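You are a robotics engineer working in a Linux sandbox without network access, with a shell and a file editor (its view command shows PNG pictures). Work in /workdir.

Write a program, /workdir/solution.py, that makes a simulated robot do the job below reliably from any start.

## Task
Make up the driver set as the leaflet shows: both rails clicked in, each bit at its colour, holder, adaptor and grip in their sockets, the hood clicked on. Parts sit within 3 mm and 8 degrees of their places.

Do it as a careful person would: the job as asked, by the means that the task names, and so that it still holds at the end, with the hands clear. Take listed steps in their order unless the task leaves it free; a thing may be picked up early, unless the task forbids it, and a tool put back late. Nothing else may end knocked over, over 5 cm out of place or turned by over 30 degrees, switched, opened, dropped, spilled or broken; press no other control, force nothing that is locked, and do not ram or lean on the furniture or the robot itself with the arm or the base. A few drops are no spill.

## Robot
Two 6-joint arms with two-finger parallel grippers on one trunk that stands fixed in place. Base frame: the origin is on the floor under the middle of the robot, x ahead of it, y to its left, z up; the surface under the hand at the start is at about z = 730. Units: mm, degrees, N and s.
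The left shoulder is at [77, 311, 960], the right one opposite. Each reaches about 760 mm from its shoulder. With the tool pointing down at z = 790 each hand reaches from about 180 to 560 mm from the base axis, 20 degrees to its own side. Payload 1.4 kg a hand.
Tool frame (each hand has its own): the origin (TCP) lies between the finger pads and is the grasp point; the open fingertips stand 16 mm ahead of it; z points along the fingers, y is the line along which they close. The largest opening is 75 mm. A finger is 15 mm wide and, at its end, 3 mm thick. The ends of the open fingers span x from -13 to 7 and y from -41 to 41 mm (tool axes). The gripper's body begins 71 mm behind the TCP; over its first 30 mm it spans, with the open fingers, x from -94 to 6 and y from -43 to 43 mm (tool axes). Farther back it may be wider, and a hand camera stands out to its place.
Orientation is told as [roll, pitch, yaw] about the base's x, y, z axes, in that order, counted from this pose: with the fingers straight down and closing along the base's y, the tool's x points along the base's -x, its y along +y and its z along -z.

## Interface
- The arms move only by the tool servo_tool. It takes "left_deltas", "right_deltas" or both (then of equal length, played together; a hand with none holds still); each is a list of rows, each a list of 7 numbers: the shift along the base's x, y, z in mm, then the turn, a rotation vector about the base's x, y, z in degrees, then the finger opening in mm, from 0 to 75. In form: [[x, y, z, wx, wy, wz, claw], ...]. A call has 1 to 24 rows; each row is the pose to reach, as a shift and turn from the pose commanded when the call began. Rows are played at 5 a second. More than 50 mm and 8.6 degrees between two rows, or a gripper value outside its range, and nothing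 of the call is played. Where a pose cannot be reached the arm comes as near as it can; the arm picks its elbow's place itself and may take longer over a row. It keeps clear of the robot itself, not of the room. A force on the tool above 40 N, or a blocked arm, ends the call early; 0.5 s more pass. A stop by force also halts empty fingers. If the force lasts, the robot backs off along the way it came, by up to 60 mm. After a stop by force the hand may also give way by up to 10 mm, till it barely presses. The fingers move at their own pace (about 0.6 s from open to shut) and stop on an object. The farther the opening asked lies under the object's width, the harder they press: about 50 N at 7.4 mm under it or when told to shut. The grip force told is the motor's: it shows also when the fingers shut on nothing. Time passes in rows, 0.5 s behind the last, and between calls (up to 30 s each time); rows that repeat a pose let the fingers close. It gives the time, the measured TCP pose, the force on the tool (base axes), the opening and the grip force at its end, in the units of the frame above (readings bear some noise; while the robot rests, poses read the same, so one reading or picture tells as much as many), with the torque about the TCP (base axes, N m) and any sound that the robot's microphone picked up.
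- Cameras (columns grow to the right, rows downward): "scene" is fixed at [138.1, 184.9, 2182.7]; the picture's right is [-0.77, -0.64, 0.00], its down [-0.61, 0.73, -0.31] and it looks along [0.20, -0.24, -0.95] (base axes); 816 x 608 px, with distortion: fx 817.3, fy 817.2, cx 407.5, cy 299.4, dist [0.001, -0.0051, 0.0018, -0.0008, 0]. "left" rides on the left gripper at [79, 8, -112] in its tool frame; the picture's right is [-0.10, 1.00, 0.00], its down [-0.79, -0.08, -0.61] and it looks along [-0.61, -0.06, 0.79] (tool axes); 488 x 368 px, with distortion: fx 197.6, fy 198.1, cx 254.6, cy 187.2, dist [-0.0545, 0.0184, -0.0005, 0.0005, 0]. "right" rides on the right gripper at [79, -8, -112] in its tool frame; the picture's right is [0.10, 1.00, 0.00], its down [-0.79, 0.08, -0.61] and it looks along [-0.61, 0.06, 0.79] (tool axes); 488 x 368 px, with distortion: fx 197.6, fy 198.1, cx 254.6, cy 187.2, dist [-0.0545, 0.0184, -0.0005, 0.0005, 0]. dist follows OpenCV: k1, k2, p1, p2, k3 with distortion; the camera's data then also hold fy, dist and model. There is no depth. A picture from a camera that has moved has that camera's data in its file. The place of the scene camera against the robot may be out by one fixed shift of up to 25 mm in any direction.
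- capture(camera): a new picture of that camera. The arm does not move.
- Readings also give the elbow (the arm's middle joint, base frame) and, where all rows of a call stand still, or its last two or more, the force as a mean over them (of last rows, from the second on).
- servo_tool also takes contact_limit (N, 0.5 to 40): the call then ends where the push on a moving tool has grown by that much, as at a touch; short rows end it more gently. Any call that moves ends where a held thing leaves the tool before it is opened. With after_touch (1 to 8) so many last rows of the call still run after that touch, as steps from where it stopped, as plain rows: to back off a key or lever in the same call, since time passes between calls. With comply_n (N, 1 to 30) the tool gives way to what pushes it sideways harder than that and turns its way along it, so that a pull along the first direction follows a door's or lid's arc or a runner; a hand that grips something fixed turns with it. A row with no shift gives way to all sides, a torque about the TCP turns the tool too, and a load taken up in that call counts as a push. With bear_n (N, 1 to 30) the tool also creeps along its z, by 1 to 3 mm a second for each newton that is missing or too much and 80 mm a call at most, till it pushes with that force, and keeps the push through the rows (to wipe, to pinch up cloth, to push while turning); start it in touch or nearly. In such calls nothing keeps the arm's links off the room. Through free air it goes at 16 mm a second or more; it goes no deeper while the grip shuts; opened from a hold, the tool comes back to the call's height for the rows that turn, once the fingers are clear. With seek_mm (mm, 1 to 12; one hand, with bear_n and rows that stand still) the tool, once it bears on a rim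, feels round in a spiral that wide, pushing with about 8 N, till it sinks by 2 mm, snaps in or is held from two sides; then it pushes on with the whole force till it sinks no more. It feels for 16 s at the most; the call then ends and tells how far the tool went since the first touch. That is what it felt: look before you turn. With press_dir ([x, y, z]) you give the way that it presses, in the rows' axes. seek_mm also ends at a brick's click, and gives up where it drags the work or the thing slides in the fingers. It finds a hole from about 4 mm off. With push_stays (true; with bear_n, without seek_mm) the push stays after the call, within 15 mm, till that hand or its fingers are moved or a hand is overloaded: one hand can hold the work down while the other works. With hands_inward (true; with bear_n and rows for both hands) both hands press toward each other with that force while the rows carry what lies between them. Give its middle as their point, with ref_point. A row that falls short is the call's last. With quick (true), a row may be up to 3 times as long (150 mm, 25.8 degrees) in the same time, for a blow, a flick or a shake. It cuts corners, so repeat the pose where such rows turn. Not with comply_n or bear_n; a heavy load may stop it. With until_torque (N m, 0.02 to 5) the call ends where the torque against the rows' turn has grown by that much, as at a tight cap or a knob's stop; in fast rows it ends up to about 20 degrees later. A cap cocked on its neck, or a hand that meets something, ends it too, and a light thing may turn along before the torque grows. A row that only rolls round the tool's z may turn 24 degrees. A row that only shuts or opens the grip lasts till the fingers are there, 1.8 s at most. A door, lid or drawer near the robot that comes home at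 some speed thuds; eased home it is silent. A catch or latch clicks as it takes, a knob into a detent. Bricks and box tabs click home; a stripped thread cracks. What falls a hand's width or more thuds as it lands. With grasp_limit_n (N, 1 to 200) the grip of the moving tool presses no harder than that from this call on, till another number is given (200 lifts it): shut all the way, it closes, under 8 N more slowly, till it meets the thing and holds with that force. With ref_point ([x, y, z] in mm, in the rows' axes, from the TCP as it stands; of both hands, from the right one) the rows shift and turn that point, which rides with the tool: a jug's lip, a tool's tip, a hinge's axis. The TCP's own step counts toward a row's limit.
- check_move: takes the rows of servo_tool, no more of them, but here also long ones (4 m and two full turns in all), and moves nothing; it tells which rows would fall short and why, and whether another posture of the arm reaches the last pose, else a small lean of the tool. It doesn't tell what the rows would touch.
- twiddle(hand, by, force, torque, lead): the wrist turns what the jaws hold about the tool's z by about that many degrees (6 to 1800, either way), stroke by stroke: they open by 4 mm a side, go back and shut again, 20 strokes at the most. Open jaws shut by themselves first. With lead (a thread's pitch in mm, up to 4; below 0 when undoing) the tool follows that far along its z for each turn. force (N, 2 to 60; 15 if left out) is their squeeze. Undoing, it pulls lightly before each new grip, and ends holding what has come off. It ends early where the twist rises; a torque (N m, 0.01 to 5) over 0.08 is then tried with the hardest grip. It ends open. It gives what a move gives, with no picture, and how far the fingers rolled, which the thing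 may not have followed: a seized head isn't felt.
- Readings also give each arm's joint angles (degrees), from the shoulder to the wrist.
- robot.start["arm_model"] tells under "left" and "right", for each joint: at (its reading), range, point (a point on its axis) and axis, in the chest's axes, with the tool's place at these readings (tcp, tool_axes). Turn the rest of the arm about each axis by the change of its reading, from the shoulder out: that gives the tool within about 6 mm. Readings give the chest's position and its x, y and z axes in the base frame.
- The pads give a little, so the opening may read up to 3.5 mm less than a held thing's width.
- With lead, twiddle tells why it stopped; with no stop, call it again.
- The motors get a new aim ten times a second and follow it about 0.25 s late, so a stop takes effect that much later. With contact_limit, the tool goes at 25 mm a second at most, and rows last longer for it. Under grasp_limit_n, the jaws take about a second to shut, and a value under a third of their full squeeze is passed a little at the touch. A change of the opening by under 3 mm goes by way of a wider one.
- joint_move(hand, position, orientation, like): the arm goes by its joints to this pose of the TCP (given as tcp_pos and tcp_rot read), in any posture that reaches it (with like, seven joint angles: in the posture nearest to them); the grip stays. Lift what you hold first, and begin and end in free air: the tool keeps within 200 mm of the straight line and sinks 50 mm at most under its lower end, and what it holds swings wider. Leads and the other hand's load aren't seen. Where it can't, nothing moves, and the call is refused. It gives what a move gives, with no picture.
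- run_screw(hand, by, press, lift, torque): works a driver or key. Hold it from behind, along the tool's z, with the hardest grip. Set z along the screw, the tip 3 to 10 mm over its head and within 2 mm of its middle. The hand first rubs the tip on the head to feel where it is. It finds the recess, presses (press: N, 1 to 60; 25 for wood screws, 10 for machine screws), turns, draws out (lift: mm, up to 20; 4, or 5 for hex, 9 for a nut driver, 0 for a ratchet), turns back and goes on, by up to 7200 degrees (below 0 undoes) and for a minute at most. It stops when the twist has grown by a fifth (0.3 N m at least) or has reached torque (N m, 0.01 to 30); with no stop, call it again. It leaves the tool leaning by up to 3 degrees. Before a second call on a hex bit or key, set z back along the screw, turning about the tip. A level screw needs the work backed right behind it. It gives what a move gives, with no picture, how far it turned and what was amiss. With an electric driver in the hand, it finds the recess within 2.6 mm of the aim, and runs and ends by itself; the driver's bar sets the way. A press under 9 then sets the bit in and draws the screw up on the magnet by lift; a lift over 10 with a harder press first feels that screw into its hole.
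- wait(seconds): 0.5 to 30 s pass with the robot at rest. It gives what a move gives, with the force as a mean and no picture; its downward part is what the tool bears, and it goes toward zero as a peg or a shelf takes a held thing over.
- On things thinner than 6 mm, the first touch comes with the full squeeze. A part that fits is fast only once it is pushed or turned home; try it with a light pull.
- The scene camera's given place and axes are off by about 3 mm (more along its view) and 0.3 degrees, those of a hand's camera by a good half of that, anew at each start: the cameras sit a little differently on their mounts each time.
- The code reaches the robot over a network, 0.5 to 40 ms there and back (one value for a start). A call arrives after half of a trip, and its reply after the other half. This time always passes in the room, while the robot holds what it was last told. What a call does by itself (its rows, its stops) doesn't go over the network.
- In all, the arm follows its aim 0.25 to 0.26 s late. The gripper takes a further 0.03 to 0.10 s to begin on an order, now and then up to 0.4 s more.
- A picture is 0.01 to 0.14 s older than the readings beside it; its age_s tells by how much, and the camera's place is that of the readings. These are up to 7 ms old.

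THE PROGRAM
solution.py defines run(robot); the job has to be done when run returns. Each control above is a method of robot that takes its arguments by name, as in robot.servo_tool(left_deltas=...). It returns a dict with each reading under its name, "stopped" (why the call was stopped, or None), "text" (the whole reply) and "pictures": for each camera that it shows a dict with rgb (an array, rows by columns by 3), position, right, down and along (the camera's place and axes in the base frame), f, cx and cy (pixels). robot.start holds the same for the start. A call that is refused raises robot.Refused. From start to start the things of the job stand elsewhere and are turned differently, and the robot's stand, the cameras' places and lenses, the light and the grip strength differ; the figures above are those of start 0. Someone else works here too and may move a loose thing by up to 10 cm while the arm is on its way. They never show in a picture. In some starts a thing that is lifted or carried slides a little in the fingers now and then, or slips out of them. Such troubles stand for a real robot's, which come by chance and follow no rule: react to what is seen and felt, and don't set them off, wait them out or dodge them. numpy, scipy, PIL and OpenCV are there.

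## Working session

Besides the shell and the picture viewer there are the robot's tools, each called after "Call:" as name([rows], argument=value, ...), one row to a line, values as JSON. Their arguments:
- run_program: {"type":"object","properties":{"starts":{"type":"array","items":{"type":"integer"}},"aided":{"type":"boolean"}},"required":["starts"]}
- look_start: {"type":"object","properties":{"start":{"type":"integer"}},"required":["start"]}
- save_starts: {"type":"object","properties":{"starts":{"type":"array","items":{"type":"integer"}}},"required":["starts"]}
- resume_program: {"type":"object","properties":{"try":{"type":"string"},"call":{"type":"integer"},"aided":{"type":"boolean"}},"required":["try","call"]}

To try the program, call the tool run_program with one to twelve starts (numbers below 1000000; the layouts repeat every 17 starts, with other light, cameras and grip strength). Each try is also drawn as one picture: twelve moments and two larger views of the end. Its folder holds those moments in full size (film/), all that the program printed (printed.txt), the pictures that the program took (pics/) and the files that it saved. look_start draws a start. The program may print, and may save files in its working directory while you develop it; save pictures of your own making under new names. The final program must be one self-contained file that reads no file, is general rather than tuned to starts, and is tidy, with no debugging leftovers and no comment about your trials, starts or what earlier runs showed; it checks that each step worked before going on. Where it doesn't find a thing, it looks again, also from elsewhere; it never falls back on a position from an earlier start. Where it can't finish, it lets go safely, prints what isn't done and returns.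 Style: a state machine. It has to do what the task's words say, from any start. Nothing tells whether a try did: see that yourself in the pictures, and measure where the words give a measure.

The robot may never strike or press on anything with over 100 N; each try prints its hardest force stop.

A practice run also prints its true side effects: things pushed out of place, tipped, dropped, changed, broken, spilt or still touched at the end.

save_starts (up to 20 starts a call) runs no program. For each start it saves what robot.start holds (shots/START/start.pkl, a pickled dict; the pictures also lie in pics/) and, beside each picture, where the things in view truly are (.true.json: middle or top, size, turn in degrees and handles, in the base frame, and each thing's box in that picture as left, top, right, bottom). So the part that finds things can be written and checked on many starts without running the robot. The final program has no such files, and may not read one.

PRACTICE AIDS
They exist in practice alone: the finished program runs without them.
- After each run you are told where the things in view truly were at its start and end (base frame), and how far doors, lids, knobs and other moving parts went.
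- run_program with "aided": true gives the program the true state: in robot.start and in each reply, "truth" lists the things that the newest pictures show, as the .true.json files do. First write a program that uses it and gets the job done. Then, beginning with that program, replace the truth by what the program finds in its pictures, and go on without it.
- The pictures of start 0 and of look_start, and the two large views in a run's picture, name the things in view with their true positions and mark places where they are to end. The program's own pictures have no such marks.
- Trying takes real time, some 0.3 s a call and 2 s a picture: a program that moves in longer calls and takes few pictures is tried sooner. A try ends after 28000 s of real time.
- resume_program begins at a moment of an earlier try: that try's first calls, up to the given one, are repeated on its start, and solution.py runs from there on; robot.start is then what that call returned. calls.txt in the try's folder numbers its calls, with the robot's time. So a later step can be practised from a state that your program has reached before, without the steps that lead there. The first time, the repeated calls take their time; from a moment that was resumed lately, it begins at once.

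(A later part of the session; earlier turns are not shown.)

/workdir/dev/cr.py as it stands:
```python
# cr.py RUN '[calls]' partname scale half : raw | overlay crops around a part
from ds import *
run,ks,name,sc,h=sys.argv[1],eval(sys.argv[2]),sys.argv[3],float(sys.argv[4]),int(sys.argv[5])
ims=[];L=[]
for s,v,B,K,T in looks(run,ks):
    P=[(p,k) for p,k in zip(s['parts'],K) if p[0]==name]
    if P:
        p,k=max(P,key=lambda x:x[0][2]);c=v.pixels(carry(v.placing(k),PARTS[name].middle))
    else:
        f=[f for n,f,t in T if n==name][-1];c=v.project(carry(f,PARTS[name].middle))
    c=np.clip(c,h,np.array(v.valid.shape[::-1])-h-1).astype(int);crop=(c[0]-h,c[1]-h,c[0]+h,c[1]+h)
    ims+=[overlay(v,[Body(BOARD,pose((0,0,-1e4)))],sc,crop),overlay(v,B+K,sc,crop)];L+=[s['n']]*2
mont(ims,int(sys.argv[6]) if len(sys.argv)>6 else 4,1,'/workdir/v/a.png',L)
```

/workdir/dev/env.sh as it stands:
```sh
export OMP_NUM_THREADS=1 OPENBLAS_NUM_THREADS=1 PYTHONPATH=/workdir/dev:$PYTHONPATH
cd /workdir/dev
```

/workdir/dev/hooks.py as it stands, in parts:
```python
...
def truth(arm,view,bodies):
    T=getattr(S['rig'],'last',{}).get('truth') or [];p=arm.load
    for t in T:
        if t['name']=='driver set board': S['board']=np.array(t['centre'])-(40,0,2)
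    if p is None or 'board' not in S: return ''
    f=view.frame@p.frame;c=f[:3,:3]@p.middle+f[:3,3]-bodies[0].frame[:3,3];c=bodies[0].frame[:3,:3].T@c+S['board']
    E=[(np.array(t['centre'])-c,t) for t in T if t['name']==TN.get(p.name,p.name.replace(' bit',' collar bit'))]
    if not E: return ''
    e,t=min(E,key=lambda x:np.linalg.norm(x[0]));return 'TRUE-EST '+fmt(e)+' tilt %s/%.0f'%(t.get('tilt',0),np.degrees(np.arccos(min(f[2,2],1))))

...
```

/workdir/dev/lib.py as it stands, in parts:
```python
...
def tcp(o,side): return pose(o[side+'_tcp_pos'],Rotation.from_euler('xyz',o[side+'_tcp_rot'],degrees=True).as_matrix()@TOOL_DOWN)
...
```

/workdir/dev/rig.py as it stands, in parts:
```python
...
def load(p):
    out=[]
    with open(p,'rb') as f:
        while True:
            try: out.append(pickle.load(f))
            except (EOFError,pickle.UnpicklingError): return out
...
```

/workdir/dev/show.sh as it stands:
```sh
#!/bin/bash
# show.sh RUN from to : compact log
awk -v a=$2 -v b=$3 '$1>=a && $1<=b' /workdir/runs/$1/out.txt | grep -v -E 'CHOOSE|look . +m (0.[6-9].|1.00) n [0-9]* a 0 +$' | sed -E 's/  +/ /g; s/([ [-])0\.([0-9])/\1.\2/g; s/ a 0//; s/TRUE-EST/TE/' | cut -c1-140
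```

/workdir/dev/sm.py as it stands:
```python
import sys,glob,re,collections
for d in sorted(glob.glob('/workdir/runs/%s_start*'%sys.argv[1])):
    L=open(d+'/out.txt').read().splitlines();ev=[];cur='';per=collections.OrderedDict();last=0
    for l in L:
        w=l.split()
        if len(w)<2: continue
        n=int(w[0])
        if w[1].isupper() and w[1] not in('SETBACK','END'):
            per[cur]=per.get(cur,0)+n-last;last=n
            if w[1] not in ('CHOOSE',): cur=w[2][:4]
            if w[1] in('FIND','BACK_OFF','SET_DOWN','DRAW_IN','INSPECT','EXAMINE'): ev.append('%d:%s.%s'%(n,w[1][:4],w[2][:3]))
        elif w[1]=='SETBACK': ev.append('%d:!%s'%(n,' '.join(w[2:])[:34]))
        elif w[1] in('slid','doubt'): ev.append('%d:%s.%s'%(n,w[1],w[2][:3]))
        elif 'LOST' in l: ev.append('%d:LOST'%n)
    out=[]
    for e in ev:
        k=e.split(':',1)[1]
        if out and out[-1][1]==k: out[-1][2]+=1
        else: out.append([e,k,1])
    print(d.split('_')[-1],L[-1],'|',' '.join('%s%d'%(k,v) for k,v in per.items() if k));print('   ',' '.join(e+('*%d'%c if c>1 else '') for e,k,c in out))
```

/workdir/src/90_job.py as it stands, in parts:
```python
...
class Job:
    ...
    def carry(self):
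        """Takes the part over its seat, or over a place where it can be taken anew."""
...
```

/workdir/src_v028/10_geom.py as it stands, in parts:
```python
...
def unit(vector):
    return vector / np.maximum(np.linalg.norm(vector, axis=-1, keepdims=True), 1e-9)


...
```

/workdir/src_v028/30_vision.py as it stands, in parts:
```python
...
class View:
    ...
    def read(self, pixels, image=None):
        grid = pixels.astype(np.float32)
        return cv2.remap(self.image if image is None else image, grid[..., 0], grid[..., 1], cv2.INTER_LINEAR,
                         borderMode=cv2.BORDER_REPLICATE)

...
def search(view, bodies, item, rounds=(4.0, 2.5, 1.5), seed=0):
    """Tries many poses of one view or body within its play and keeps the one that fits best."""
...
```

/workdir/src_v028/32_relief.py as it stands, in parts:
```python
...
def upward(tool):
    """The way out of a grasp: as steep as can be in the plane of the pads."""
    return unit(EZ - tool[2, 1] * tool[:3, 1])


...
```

```bash
cd /workdir; . dev/env.sh; python3 sm.py 030 2>&1 | sed 's/!the jaws are empty/EMPTY/g' | fold -w 240; cd ..; dev/show.sh 030_start59 20 300 | grep -v "SURVEY\|trimmed\|align\|floor\| look \|face" | cut -c1-130 | head -90
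```

```text
start51 527 END cpu 88 real 1037 | None24 rail125 red34 oran30 yell25 gree35 blue26 purp25 pink20 whit48 hold23 adap35 grip24 hood51
    26:doubt.rai 42:SET_.rai 52:doubt.rai*2 94:!the jaws hold the rail by its edge 98:doubt.rai 111:slid.rai 113:SET_.rai 124:FIND.rai 128:doubt.rai 251:slid.gre 357:SET_.whi 474:INSP.hoo 480:DRAW.hoo 482:doubt.hoo 490:LOST 493:doubt.hoo*2
start52 455 END cpu 66 real 849 | None23 rail98 red28 oran27 yell24 gree26 blue27 purp22 pink23 whit26 hold28 adap36 grip24 hood41
    27:doubt.rai 43:slid.rai*3 45:SET_.rai 55:doubt.rai*2 93:SET_.rai 103:doubt.rai 156:slid.ora 187:slid.yel 368:slid.ada 412:INSP.hoo 418:doubt.hoo*2
start54 432 END cpu 69 real 789 | None23 rail68 red35 oran25 yell30 gree23 blue28 purp25 pink24 whit32 hold22 adap30 grip30 hood35
    25:doubt.rai*2 58:SET_.rai 68:doubt.rai 77:slid.rai 307:INSP.whi 395:INSP.hoo 403:doubt.hoo
start55 621 END cpu 83 real 1160 | None23 hood37 rail58 red31 oran25 yell24 gree23 blue29 purp24 pink156 whit29 hold35 adap38 grip87
    23:FIND.hoo 27:doubt.rai 40:slid.rai 60:doubt.rai 253:slid.pin*2 268:BACK.pin*6 472:slid.ada 511:slid.gri 511:SET_.gri 534:slid.gri 534:SET_.gri*2 584:INSP.hoo 593:doubt.hoo 601:slid.hoo
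start57 431 END cpu 56 real 744 | None23 rail76 red25 oran27 yell21 gree21 blue22 purp31 pink27 whit36 hold23 adap29 grip36 hood32
    27:doubt.rai 43:SET_.rai 57:doubt.rai*2 303:INSP.whi 397:INSP.hoo 405:doubt.hoo 414:slid.hoo
start59 296 END cpu 178 real 802 | None23 rail272
    25:doubt.rai 38:slid.rai 38:SET_.rai 47:doubt.rai 68:EXAM.rai 70:doubt.rai 70:FIND.rai 78:EXAM.rai 80:doubt.rai 80:FIND.rai 84:doubt.ada 94:doubt.hol 111:doubt.rai 125:slid.rai*2 127:SET_.rai 136:EXAM.rai 140:doubt.rai*4 159:SET_.rai 16
9:FIND.rai 171:EXAM.rai 173:doubt.rai*4 188:SET_.rai 200:doubt.rai 210:slid.rai 213:SET_.rai 227:doubt.rai 236:slid.rai 239:SET_.rai 252:doubt.rai 262:slid.rai 265:SET_.rai 279:doubt.rai 279:FIND.rai 283:doubt.rai 283:FIND.rai 287:doubt.rai
 287:FIND.rai 293:doubt.rai 293:FIND.rai
start61 520 END cpu 74 real 992 | None23 grip34 rail88 red30 oran26 yell27 gree23 blue23 purp66 pink28 whit48 hold32 adap31 hood39
    23:FIND.gri 28:doubt.rai*2 76:SET_.rai 86:doubt.rai 153:slid.ora 251:slid.pur 261:BACK.pur 348:SET_.whi 356:FIND.whi 368:slid.whi 479:INSP.hoo 489:doubt.hoo
start62 419 END cpu 56 real 816 | None23 rail54 red28 oran25 yell21 gree27 blue24 purp26 pink37 whit26 hold32 adap34 grip26 hood34
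    26:doubt.rai*2 119:slid.ora 248:BACK.pin 334:slid.ada 383:INSP.hoo 393:doubt.hoo
start66 553 END cpu 161 real 1114 | None23 gree37 rail172 red34 oran30 yell26 blue21 purp41 pink32 whit23 hold20 adap30 grip29 hood33
    23:FIND.gre 27:doubt.rai*3 34:FIND.rai*2 104:doubt.rai 114:EMPTY 116:FIND.rai 120:doubt.rai 134:slid.rai 136:SET_.rai 146:doubt.rai*2 469:slid.ada 518:INSP.hoo 526:doubt.hoo
start67 503 END cpu 59 real 902 | None23 rail96 red28 oran35 yell32 gree40 blue32 purp26 pink32 whit32 hold29 adap31 grip27 hood38
    27:doubt.rai 41:!the jaws hold the rail by its edge 43:DRAW.rai 48:doubt.rai*4 239:BACK.gre 463:INSP.hoo 473:doubt.hoo
21 found rail [94.5 -246.0 8.0] [.00 1.00 -.00] 1.02 .68 False False
23 found grip [-91.4 -328.1 25.0] [.00 .00 1.00] .47 .88 False False
23 APPROACH rail None
23 pick right l28 t14 False [37.7]
25 doubt rail 174.00 .81
25 found rail [135.0 -37.9 7.0] [-.00 -.00 1.00] 1.36 .81 False False
25 GRASP rail right
33 shut 15.20 [4.7 -.00 19.3]
35 lifted 15.20
35 CARRY rail right
35 way 8.91 [-68.0 20.0 .00] l27 t0 [123.4]
38 slid rail [-1.41 .04 1.37 .01 .20 -.12] .68 .79 133.00 131.00
38 SET_DOWN rail right
41 LET_GO rail right
45 found rail [-66.0 20.5 7.0] [.00 -.00 1.00] 1.35 .61 False False
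45 APPROACH rail right
45 pick right l20 t0 True [121.6]
47 doubt rail 127.00 .61
47 found rail [-66.0 20.8 7.0] [.00 -.00 1.00] 1.37 .61 False False
47 GRASP rail right
50 shut 14.80 [-2.9 .00 27.6]
52 lifted 14.80
52 CARRY rail right
52 way .87 seat l20 t0 [62.8]
55 LINE_UP rail right
62 dip -> [-.12 -.05 4.4 -.51 .23 .19]
62 CLICK_IN rail right
64 push 4.85 2 .00 -> [.65 -.63 .63 .01 .02 .03] [2.4 1.30 6.9] snap
64 LET_GO rail right
68 EXAMINE rail right
70 doubt rail 115.00 .20
70 FIND rail right
78 found rail [100.3 -228.6 7.9] [.00 -1.00 -.00] .87 .81 False False
78 EXAMINE rail right
80 doubt rail 72.00 .14
80 FIND rail right
84 doubt adaptor 27.70 .18
94 doubt holder 29.15 .29
94 found adaptor [-13.5 -151.1 22.5] [-.00 .00 1.00] 1.50 .63 False False
106 found holder [-35.0 -235.2 27.0] [.00 -.00 1.00] .50 .93 False True
108 found rail [203.4 59.8 -2.0] [-.00 -1.00 -.00] .25 .79 False False
108 APPROACH rail right
108 pick right l35 t-28 False [18.2]
111 doubt rail 93.00 .77
111 found rail [202.7 59.0 -2.0] [-.00 -1.00 -.00] .50 .77 False False
111 GRASP rail right
121 shut 12.90 [-12.9 7.0 22.6]
123 lifted 12.90
123 CARRY rail right
123 way 19.28 [-75.0 20.0 8.0] l34 t0 [115.4]
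125 slid rail [.70 -.17 3.5 -.02 -.86 -.12] .41 .61 50.00 54.00
125 slid rail [1.13 .01 1.7 .07 .02 -.10] .61 .78 54.00 53.00
125 CARRY rail right
125 way 11.95 [-170.0 180.0 -10.0] l33 t-55 [33.4]
127 SET_DOWN rail right
131 LET_GO rail right
136 found rail [-168.3 193.7 -2.0] [-.00 -1.00 -.00] .40 .97 False False
136 EXAMINE rail right
140 doubt rail 77.00 .93
140 found rail [-167.8 195.5 -1.9] [-.00 -1.00 -.00] .38 .93 False False
142 doubt rail 99.00 .94
142 found rail [-168.1 195.9 -1.9] [-.00 1.00 -.00] .50 .95 False False
145 doubt rail 93.00 .91
145 found rail [-168.5 195.2 -1.9] [-.00 1.00 -.00] .43 .91 False False
145 APPROACH rail right
145 pick right l20 t0 False [46.3]
150 doubt rail 73.00 .96
150 found rail [-168.4 194.5 -1.9] [-.00 1.00 .00] .50 .96 False False
150 GRASP rail right
155 shut 12.90 [-4.4 -7.0 23.8]
157 lifted 12.90
157 CARRY rail right
157 way 11.19 [-170.0 140.0 -10.0] l20 t55 [59.4]
159 SET_DOWN rail right
164 LET_GO rail right
169 FIND rail right
171 found rail [-162.1 134.3 -2.9] [-.00 -.00 1.00] .32 .60 False False
171 EXAMINE rail right
173 doubt rail 78.00 1.00
173 found rail [-161.7 134.1 -3.0] [-.00 -.00 -1.00] .58 1.00 False False
175 doubt rail 95.00 .72
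175 found rail [-162.0 133.6 -3.1] [-.00 -.00 -1.00] .55 .72 False False
178 doubt rail 96.00 .73
178 found rail [-161.6 133.6 -3.0] [-.00 -.00 -1.00] .46 .73 False False
178 APPROACH rail right
178 pick right l20 t0 False [141.9]
180 doubt rail 79.00 .99
180 found rail [-161.5 134.2 -3.1] [-.00 -.00 -1.00] .59 .99 False False
180 GRASP rail right
184 shut 14.80 [.73 .00 12.1]
```

```bash
cd /workdir; dev/show.sh 030_start59 184 300 | grep -v "SURVEY\|trimmed\|align\|floor\|face" | cut -c1-130 | awk '!/ look / || /held/' | head -90; . dev/env.sh;  python3 cr.py 030_start59 '[198,200,225,227,250,252,277,279,281,283,287,291]' 'rail' 2 70 8
```

```text
184 shut 14.80 [.73 .00 12.1]
186 look r m .82 n 552 held .96 TE [.05 .25 -.21] tilt 180/180
186 lifted 14.80
186 CARRY rail right
186 way 21.75 [-166.5 13.9 -2.0] l19 t62 [50.8]
188 look r m .73 n 407 held .61 TE [.40 .06 -.06] tilt 119/119
188 SET_DOWN rail right
190 look r m .73 n 51 held .62 TE [.98 .12 -.59] tilt 119/118
191 LET_GO rail right
196 found rail [-172.6 26.4 -2.0] [.00 1.00 .00] .46 .67 False False
196 APPROACH rail right
196 pick left l20 t0 False [41.1]
200 doubt rail 75.00 .60
200 found rail [-173.0 28.4 -3.0] [-.00 -.00 -1.00] .34 1.00 False False
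200 GRASP rail left
208 shut 14.80 [1.25 .00 13.7]
210 look l m .89 n 133 held .48 TE [-1.26 -2.2 -1.39] tilt 179/179
210 slid rail [-.84 -.19 -.73 .06 .48 .15] .48 .69 80.00 73.00
210 lifted 14.80
210 CARRY rail left
210 way 22.27 [-166.5 186.1 -2.0] l20 t-62 [48.4]
213 look l m .75 n 332 held .66 TE [-.13 .40 .14] tilt 118/118
213 SET_DOWN rail left
215 look l m .70 n 77 held .45 TE [-.63 1.06 .79] tilt 118/119
218 LET_GO rail left
223 found rail [-175.6 173.8 -1.9] [.00 1.00 .00] .63 .73 False False
223 APPROACH rail left
223 pick right l19 t0 False [43.9]
227 doubt rail 75.00 .53
227 found rail [-176.1 171.7 -3.0] [-.00 -.00 -1.00] .44 .95 False False
227 GRASP rail right
234 shut 14.80 [-6.5 -.00 17.7]
236 look r m .92 n 179 held .55 TE [-.22 1.8 .74] tilt 180/180
236 slid rail [-1.08 .11 -.22 -.03 .96 -.17] .55 .80 71.00 69.00
236 lifted 14.80
236 CARRY rail right
236 way 21.75 [-166.5 13.9 -2.0] l20 t62 [50.6]
239 look r m .67 n 392 held .57 TE [-.07 -1.7 .54] tilt 119/118
239 SET_DOWN rail right
241 look r m .71 n 48 held .60 TE [.60 -1.26 .02] tilt 119/119
243 LET_GO rail right
248 found rail [-172.3 25.7 -2.0] [.00 1.00 .00] .44 .75 False False
248 APPROACH rail right
248 pick left l20 t0 False [40.1]
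252 doubt rail 77.00 .60
252 found rail [-173.0 29.4 -3.0] [-.00 .00 -1.00] .32 .96 False False
252 GRASP rail left
260 shut 14.80 [1.35 .00 14.0]
262 look l m .89 n 130 held .54 TE [2.9 -.38 1.14] tilt 179/180
262 slid rail [1.6 -.24 -3.3 .10 2.1 .35] .54 .73 82.00 81.00
262 lifted 14.80
262 CARRY rail left
262 way 22.41 [102.0 -13.0 8.0] l21 t-62 [41.9]
265 look l m .84 n 485 held .60 TE [-1.5 1.36 .98] tilt 119/119
265 SET_DOWN rail left
267 look l m .85 n 443 held .47 TE [-1.18 2.2 1.28] tilt 118/119
270 LET_GO rail left
275 found rail [99.3 -33.3 8.0] [.00 1.00 -.00] 1.33 .81 False False
275 APPROACH rail left
275 pick right l28 t0 False [73.9]
279 doubt rail 78.00 .19
279 FIND rail right
281 found rail [100.2 -35.3 8.0] [-.00 1.00 .00] 1.50 .67 False False
281 APPROACH rail right
281 pick right l27 t0 False [73.7]
283 doubt rail 77.00 .20
283 FIND rail right
285 found rail [99.8 -35.6 8.0] [-.00 1.00 -.00] 1.49 .78 False False
285 APPROACH rail right
285 pick right l27 t0 False [73.8]
287 doubt rail 78.00 .20
287 FIND rail right
291 found rail [100.0 -34.5 7.1] [.00 .00 -1.00] 1.47 .82 False False
291 APPROACH rail right
291 pick right l28 t0 False [73.7]
293 doubt rail 76.00 .20
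293 FIND rail right
295 FINISH rail right
296 END cpu 178 real 802
```

View /workdir/v/a.png

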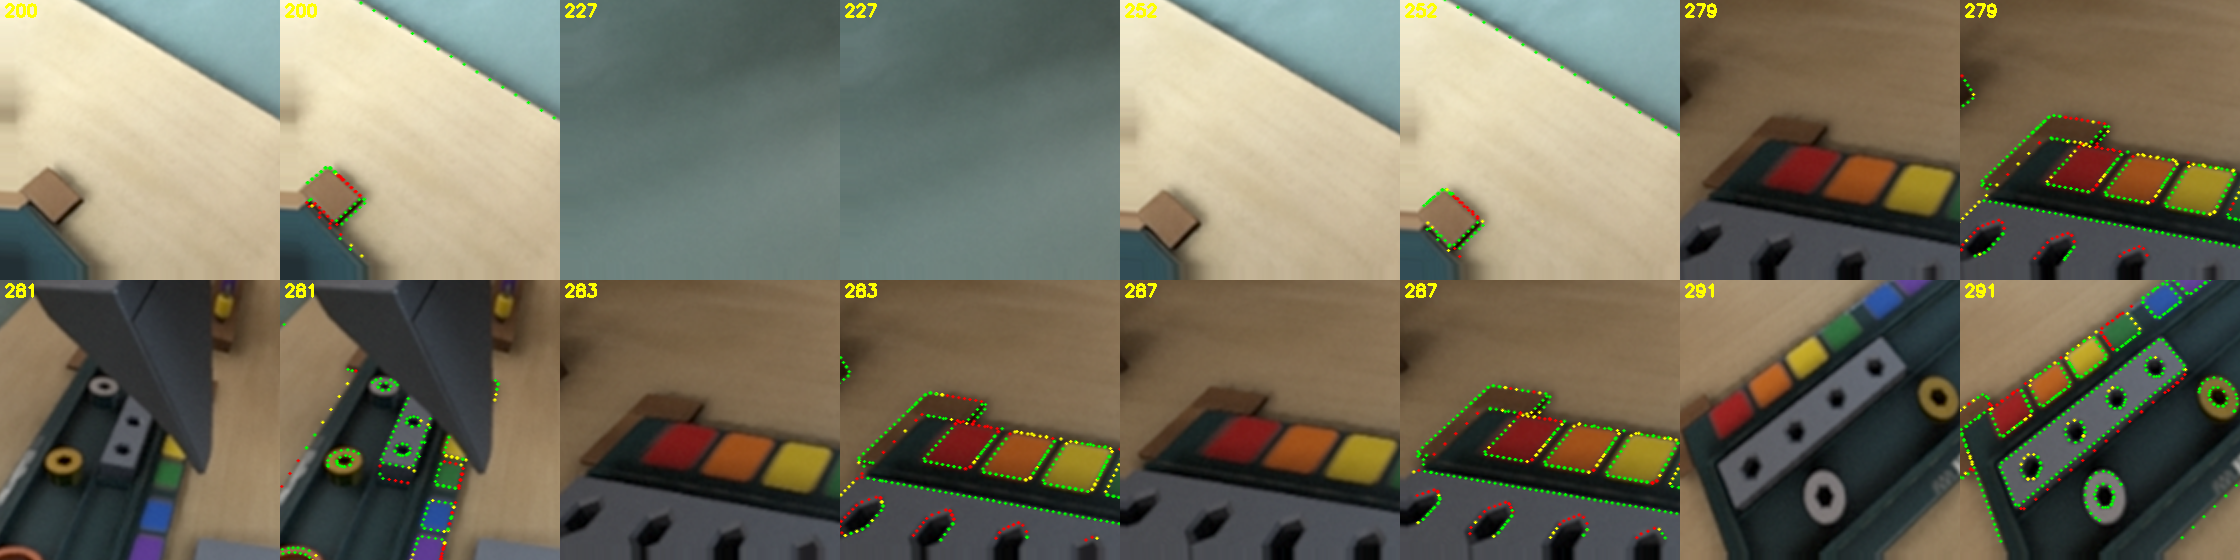

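```bash
cd /workdir; . dev/env.sh; cat t64.py; python3 - <<'E'
from ds import *
import re
def show(run,a,b,side):
    C=load(f'/workdir/runs/{run}/calls.pkl');p0=None
    for n in range(a,b):
        name,kw,o=C[n];T=tcp(o,side)
        tip=[carry(T,(0,s*o[side+'_opening']/2,16)) for s in(1,-1)];lo=min(tip,key=lambda p:p[2])
        rows=list(kw.values())[0] if name=='servo_tool' else []
        tr=[(t['centre'],t.get('tilt')) for t in o.get('truth') or [] if t['name']=='bit rail' and np.linalg.norm(np.array(t['centre'])-T[:3,3])<150 and abs(t['centre'][2]-753)>.5]
        print(n,name[:5],len(rows),'low tip',lo.round(1),'open',o[side+'_opening'],'F',o[side+'_contact_force'],tr)
show('030_start59',188,197,'right');show('030_start59',265,276,'left');show('030_start59',159,170,'right')
E
grep -h " way .* t-\?[56][0-9]" ../runs/0[23]*/out.txt | wc -l
```

```text
from lib import *
from rig import load
for run,n in eval(sys.argv[1]):
    C=load(f'/workdir/runs/{run}/calls.pkl')
    for k in range(n-3,n+3):
        c=C[k];o=c[2]
        side='left' if 'left_deltas' in c[1] else 'right' if 'right_deltas' in c[1] else None
        if side: print(run,k,'t',o['t'],len(c[1][side+'_deltas']),np.round(c[1][side+'_deltas'][-1][:3]),o[side+'_tcp_pos'],o[side+'_opening'],o.get(side+'_finger_force'),o.get('heard',''),(o['stopped'] or '')[:20])
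22Traceback (most recent call last):
  File "<stdin>", line 11, in <module>
  File "<stdin>", line 6, in show
  File "/workdir/dev/lib.py", line 6, in tcp
    def tcp(o,side): return pose(o[side+'_tcp_pos'],Rotation.from_euler('xyz',o[side+'_tcp_rot'],degrees=True).as_matrix()@TOOL_DOWN)
                                 ~^^^^^^^^^^^^^^^^^
KeyError: 'right_tcp_pos'
```

```bash
cd /workdir; . dev/env.sh; cat > t76.py <<'E'
# releases on an edge: path of the lower fingertip, and what came of it
from ds import *
import re
for d in sorted(glob.glob('/workdir/runs/0[23]*')):
    run=d.split('/')[-1]
    if not os.path.exists(d+'/out.txt') or run<'024': continue
    L=open(d+'/out.txt').read().splitlines();C=None
    for i,l in enumerate(L):
        if re.search(r' way .* t-?[56]\d ',l):
            nxt=[x for x in L[i+1:] if x.split()[1] in('LET_GO','CARRY','RECOVER')][0]
            if 'LET_GO' not in nxt: continue
            n=int(nxt.split()[0]);side=nxt.split()[-1];C=C or load(d+'/calls.pkl');P=[]
            held=[x for x in L[:L.index(nxt)] if 'TRUE-EST' in x][-1:]
            for k in range(n-1,n+4):
                o=C[k][2]
                if side+'_tcp_pos' not in o: continue
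                T=tcp(o,side);lo=min([carry(T,(0,s*o[side+'_opening']/2,16)) for s in(1,-1)],key=lambda p:p[2]);P.append(lo);u=unit(upward(T)*(1,1,0))
                if k==n: p0=lo;F0=o[side+'_contact_force'][2]
            tr=[t.get('tilt',0) for k in range(n+4,min(n+8,len(C))) for t in C[k][2].get('truth') or [] if t['name']=='bit rail' and np.linalg.norm(np.array(t['centre'])-p0)<45][:1]
            print(run[1:3],run[9:],n,l.split(' way ')[1].split(']')[1][:9],'F%.0f'%F0,' '.join('(%.1f,%.1f)'%((p-p0)@u,(p-p0)[2]) for p in P),held and held[0].split('tilt')[1],'->',tr)
E
python3 t76.py
```

```text
28 25 127  l20 t-55 F4 (0.0,0.0) (0.0,0.8) (1.5,-0.4) (13.1,-2.4)  36/34 -> [90]
28 25 148  l27 t-56 F4 (0.0,0.0) (-0.4,0.9) (1.3,-1.1) (16.1,1.0)  34/34 -> [0]
28 31 75  l20 t-55 F5 (0.8,1.5) (0.0,0.0) (-0.4,0.7) (0.6,-0.2) (15.0,0.3)  35/34 -> [0]
28 32 123  l9 t55 [ F2 (0.4,2.3) (0.0,0.0) (-0.4,0.5) (1.2,-1.0) (15.3,-0.7)  34/35 -> [0]
28 65 144  l10 t-55 F4 (0.0,0.0) (0.2,0.2) (1.1,-1.3) (15.1,-1.5)  35/35 -> [0]
30 59 131  l33 t-55 F4 (-0.5,3.6) (0.0,0.0) (-0.3,0.4) (-0.0,0.1) (15.5,-0.9)  33/35 -> [90]
30 59 164  l20 t55  F4 (-1.5,2.1) (0.0,0.0) (-0.0,0.5) (1.0,-1.2) (14.4,-0.3)  146/35 -> [180]
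30 59 191  l19 t62  F4 (0.0,0.0) (-0.0,0.5) (0.5,-0.2) (14.3,-1.7)  119/118 -> [180]
30 59 218  l20 t-62 F4 (-0.1,3.5) (0.0,0.0) (-0.6,0.3) (-0.4,0.1) (13.4,-0.3)  118/119 -> [180]
30 59 243  l20 t62  F5 (0.4,2.2) (0.0,0.0) (-0.7,0.7) (-0.2,-0.4) (13.8,-2.0)  119/119 -> [180]
30 59 270  l21 t-62 F4 (-0.5,3.7) (0.0,0.0) (-1.2,0.9) (-1.8,2.5) (9.7,0.8)  118/119 -> [180]
```

```bash
cd /workdir; wc -l src/*.py; cat dev/var.txt dev/limit.txt; cat src/34_kinds.py
```

```text
     1 src/05_dev.py
    94 src/10_geom.py
   104 src/20_solid.py
   116 src/25_parts.py
   298 src/30_vision.py
    99 src/32_relief.py
   228 src/34_kinds.py
   276 src/36_finder.py
    82 src/40_chain.py
   249 src/50_arm.py
   258 src/60_bench.py
   165 src/70_plan.py
   103 src/80_hands.py
   406 src/90_job.py
  2479 total
dict()
dict(setbacks=10,calls=1500,real=3500)


# ---------------------------------------------------------------------------------------------
# The parts: how each kind can lie, be held and go into its place.
# ---------------------------------------------------------------------------------------------

def jaws_at(point, axes, drop):
    """The tool's pose when its pads hold a point and their lowest corner is that far below it."""
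    x, _, z = -upward(pose(axes=axes)) @ axes
    pad = 4.4 * x
    return pose(point - axes @ (pad, 0, (TIP * z + TIP_HALF * abs(x) - drop - pad * x) / z), axes)


class Grasps:
    """Ways to hold a part: the tool's pose on it, the jaws' width, a cost, whether the part may be seated
    so, and whether this is one of the plain ways that are reckoned with for taking it anew."""

    def __init__(self, rows):
        self.rows = list(rows)
        self.tools, self.widths, self.costs, self.final, self.plain = (np.array(column) for column in zip(*self.rows))

    def only(self, chosen):
        return Grasps(itertools.compress(self.rows, chosen))


class Part(Body):
    """A loose thing. In the case its foot goes to seat, passing the rim of its place at the height entry."""

    def __init__(self, name, shape, seat, entry):
        super().__init__(shape, None)
        self.name, self.seat, self.entry = name, pose(seat, turn(-90 * EZ)), entry
        self.middle, self.span = np.array([0, 0, shape.cloud[:, 2].max() / 2]), np.ptp(shape.cloud[:, 0])
        self.found = self.seated = self.askew = self.keyed = self.racked = False
        self.anchor = self.rail = self.lead_in = self.lost_at = self.lead = None
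        self.misses, self.rivals, self.refuted = [], [], []
        self.tries = self.searches = self.finds = self.strokes = 0
        self.free_shape = self.held_shape = self.outline = shape
        self.sweeps = [(300, 7, 12)]        # how its edges are sought near its colours: poses, shift, turn

    @property
    def centre(self):
        return carry(self.frame, self.middle)

    def refuted_at(self, centre):
        """Whether the jaws have told that what stands there is something else."""
        return any(length(centre - place) < 8 for place in self.refuted)

    def set_held(self, held):
        self.on_hand, self.shape = held, self.held_shape if held else self.free_shape

    def held_by(self, tool, final):
        """The grasp that the jaws end in when they shut at this pose on the part."""
        frame = self.squared(inverse(tool))
        return inverse(frame), self.breadth(frame), 0.0, final, False


class Peg(Part):
    """A round part that is held at its waist. lead_in: how far a six-sided foot goes in at any turn."""

    def __init__(self, name, shape, seat, entry, width, waist, lead_in=None):
        super().__init__(name, shape, seat, entry)
        self.width, self.waist, self.lead_in = width, waist, lead_in
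        self.weights = np.array([1, 1, 0.25, 0.25, 0.25, 0.12 if lead_in else 0.02])
        self.lying, self.reverse = pose((-waist, 0, width / 2), turn(90 * EY)), pose((0, 0, 2 * waist), turn(180 * EX))
        self.rests = [(np.eye(4), [0]), (self.lying, range(0, 360, 10))]

    def resting_play(self, frame, shift, spin):
        return np.array([shift, shift, 0.1, 0.3, 0.3, 0.01 if frame[2, 2] > 0.9 else spin])

    def doubles(self, frame):
        """This resting pose and those that look much like it."""
        return [frame] if frame[2, 2] > 0.9 else [frame, frame @ self.reverse]

    def lie(self):
        """Where it is best taken hold of, and the way of its length."""
        return carry(self.frame, self.waist * EZ), self.frame[:3, 2]

    def breadth(self, frame):
        return self.width

    def seats(self):
        """Turns about its axis at which it may go in."""
        return level_poses([(0, 0, 0)], range(0, 360, 60 if self.keyed else 20))

    def stages(self):
        """Poses in which it can rest, each with a pose from which it comes to rest so when it is let go."""
        return [(np.eye(4), np.eye(4)), (self.lying, self.lying)]

    def grasps(self):
        rows, radius = [], self.width / 2
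        for heading, lean, drop in lattice(range(0, 360, 15), (-10, 0, 10, 20, 30, 40, 50), (9.5, 5.5)):
            tool = jaws_at((0, 0, self.waist), tool_axes(heading, lean), drop)
            rows.append((tool, self.width, 0.8 * (drop < 7), lean >= 0, drop > 7))
        for heading, lean, tilt, floor in lattice((0, 180), (-37, -33, -29, -25, -15, 0, 15, 25, 33, 38),
                                                  (0, 15, -15), (0.5, 2.8)):
            drop = (radius - floor - (radius + TIP_THICK) * abs(np.sin(np.radians(tilt)))) / np.cos(np.radians(tilt))
            if drop > 2.4:
                tool = jaws_at((0, 0, radius), turn(EX * tilt) @ tool_axes(heading, lean), drop)
                rows.append((inverse(self.lying) @ tool, self.width, 0.5 + max(5 - drop, 0), False, tilt == 0))
        return Grasps(rows)

    def squared(self, frame):
        """A pose in the hand, made such as the shut jaws leave it."""
        waist, axis = carry(frame, (0, 0, self.waist)), frame[:3, 2]
        axes = turn(np.degrees(np.cross(axis, unit(axis * (1, 0, 1))))) @ frame[:3, :3]
        return pose(waist * (1, 0, 1) - axes[:, 2] * self.waist, axes)


class Block(Part):
    """A long box that is held across its width. floor: how far above its foot the fingers have to end."""

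    def __init__(self, name, shape, seat, entry, size, floor, rolls=(0,)):
        super().__init__(name, shape, seat, entry)
        self.size, self.width, self.floor = size, size[1], floor
        self.weights = np.array([1, 0.8, 0.25, size[0] / 250, 0.3, size[0] / 140])
        self.rolls, self.faces = rolls, [self.rolled(roll) for roll in rolls]
        self.rests = [(face, np.arange(0, 360, 500 / size[0])) for face in self.faces[::2]]

    def rolled(self, angle):
        """Its pose on a floor when it is rolled about its length."""
        cos, sin = np.abs(turn(EX * angle)[1:, 1])
        axes = turn(EX * angle)
        return pose(EZ * (self.size[1] * sin + self.size[2] * cos) / 2 - axes @ self.middle, axes)

    def resting_play(self, frame, shift, spin):
        return np.array([shift, shift, 0.1, 0.1, 0.1, spin * 50 / self.size[0]])

    def doubles(self, frame):
        """This resting pose and those that look much like it."""
        frames = np.array([frame @ pose(self.middle, turn(EX * roll)) @ pose(-self.middle) for roll in self.rolls])
        lows = carry_each(frames, self.shape.cloud)[..., 2].min(1)
        return shifted(frames, np.outer(lows[0] - lows, EZ))

    def lie(self):
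        return self.centre, self.frame[:3, 0]

    def like_before(self, frame):
        """Of this pose and the same turned end for end, the one that is more like the last."""
        return frame if self.frame is None or frame[:3, 0] @ self.frame[:3, 0] > 0 else frame @ self.seats()[1]

    def breadth(self, frame):
        """How wide it is between the jaws at this pose in the hand."""
        return self.size[1 + int(abs(frame[1, 2]) > abs(frame[1, 1]))]

    def seats(self):
        return level_poses([(0, 0, 0)], (0, 180))

    def stages(self):
        return [(face, face) for face in self.faces]

    def grasps(self):
        rows, leans = [], (-12, 0, 10, 20, 28, 35) + (41,) * (self.size[2] < 30)
        for face in self.faces:
            upright = face is self.faces[0]
            wide, high = self.size[1:] if abs(face[2, 2]) > 0.5 else self.size[:0:-1]
            level = {self.floor: 0.0, max(high - 26, 3.0): 0.0} if upright else {3.0: 0.0, high - 6.0: 0.7}
            for tilt in (0, 8, -8, 15, -15, 21, -21, 26, -26, 29, -29, 32, -32, 35, -35, 38, -38):
                cos, sin, side = np.cos(np.radians(tilt)), np.sin(np.radians(tilt)), np.copysign(0.5, tilt)
                ends = level if tilt == 0 else {max(high - (wide * abs(sin) + 11) / cos - 2, 0.4): 1.0}
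                for (floor, cost), heading, lean, along in itertools.product(
                        ends.items(), (0, 180), leans, (0, 9, -9, 18, -18, 33, -33)):
                    near = np.array([along, -side * wide, floor + TIP_THICK * abs(sin)])
                    rise = high - near[2]
                    width, overlap = wide * cos + rise * abs(sin), rise * cos - wide * abs(sin)
                    if overlap > 1.0 and width < 69:
                        tipped = turn(EX * tilt)
                        point = near + tipped @ (0, side * width, 4)
                        tool = jaws_at(point, tipped @ tool_axes(heading, lean), 4)
                        final = upright and tilt == 0 and floor >= self.floor
                        rows.append((inverse(face) @ tool, width, cost + (along / 24) ** 2 + (wide * sin) ** 2 / 20 + 200 / overlap ** 3,
                                     final and abs(along) < 20, tilt == 0 and abs(along) in (0, 18 * final)))
        return Grasps(rows)

    def squared(self, frame):
        """A pose in the hand, made such as the shut jaws leave it. Sloping jaws roll it about its lower edge."""
        across = frame[:3, 1 + int(abs(frame[1, 2]) > abs(frame[1, 1]))]
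        roll = angle_between(across, EY * across[1])
        axes = turn(unit(np.cross(across, EY * across[1])) * roll) @ frame[:3, :3]
        corners = lattice([0], (-0.5, 0.5), (-0.5, 0.5)) * self.size * (roll > 6)
        pivot = max(corners, key=lambda corner: abs(frame[1, :3] @ corner) + 0.01 * frame[2, :3] @ corner)
        middle = carry(frame, self.middle + pivot) - axes @ pivot
        return pose(middle * (1, 0, 1) - axes @ self.middle, axes)


class Rail(Block):
    """It can lie on any long face. Only its holes tell which: clues are votes on the way that they face."""

    ROW = lattice(range(-33, 34, 11), [0], [14])            # its holes and the flats between them

    def __init__(self, y):
        super().__init__("rail", rail_shape(), (RAIL_X, y, PLATE), 5.1, (88, 16, 14), 7.7, (0, 180, 90, -90))
        self.clues, self.sweeps = [], [(1800, (34, 17), 14), (150, 3, 4)]
        self.outline = Shape(self.shape.pieces[:1])

    def votes(self, frames):
        return np.array([sum(vote for way, vote in self.clues if way @ frame[:3, 2] > 0.7) for frame in frames])

    @property
    def unread(self):
        """Whether it is still open which way its holes face."""
        votes = self.votes(self.doubles(self.frame))
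        return votes.max() <= 0 and np.count_nonzero(votes) < 2

    def turn_right(self, allowed=lambda frame: True):
        """Of the allowed poses that look alike, takes on the one that fits the clues best."""
        frames = list(filter(allowed, self.doubles(self.frame))) or [self.frame]
        self.frame = frames[self.votes(frames).clip(-1, 9).argmax()]

    def stages(self):
        """It can also be let go on an edge, to tip over."""
        tips = (0, 34), (0, -34), (90, 28), (-90, -28)
        return super().stages() + [(self.rolled(roll), self.rolled(roll + lean)) for roll, lean in tips]


def set_of_parts():
    """The parts in the leaflet's order."""
    parts = [Rail(47), Rail(-47)]
    parts += [Peg(name + " bit", bit_shape(COLOURS[name]), (RAIL_X, y, 8), 12, 12, 31, 3) for name, y in BIT_PLACES.items()]
    parts.append(Peg("holder", holder_shape(), (SOCKET_X, 60, PLATE), 13, 12, 38, 2))
    for number, (bit, colours) in enumerate(zip(parts[2:], COLOURS.values())):
        bit.rail, bit.held_shape = parts[number // 4], held_bit_shape(colours)
    for peg in parts[2:]:
        peg.racked = True
    return parts + [Peg("adaptor", adaptor_shape(), (SOCKET_X, 0, PLATE), 13, 13, 29, 2),
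                    Peg("grip", grip_shape(), (SOCKET_X, -60, PLATE), 11.6, 20, 26),
                    Block("hood", hood_shape(), (LIP_X, 0, PLATE), 6.2, (200, 58, 60), 34.0)]
```

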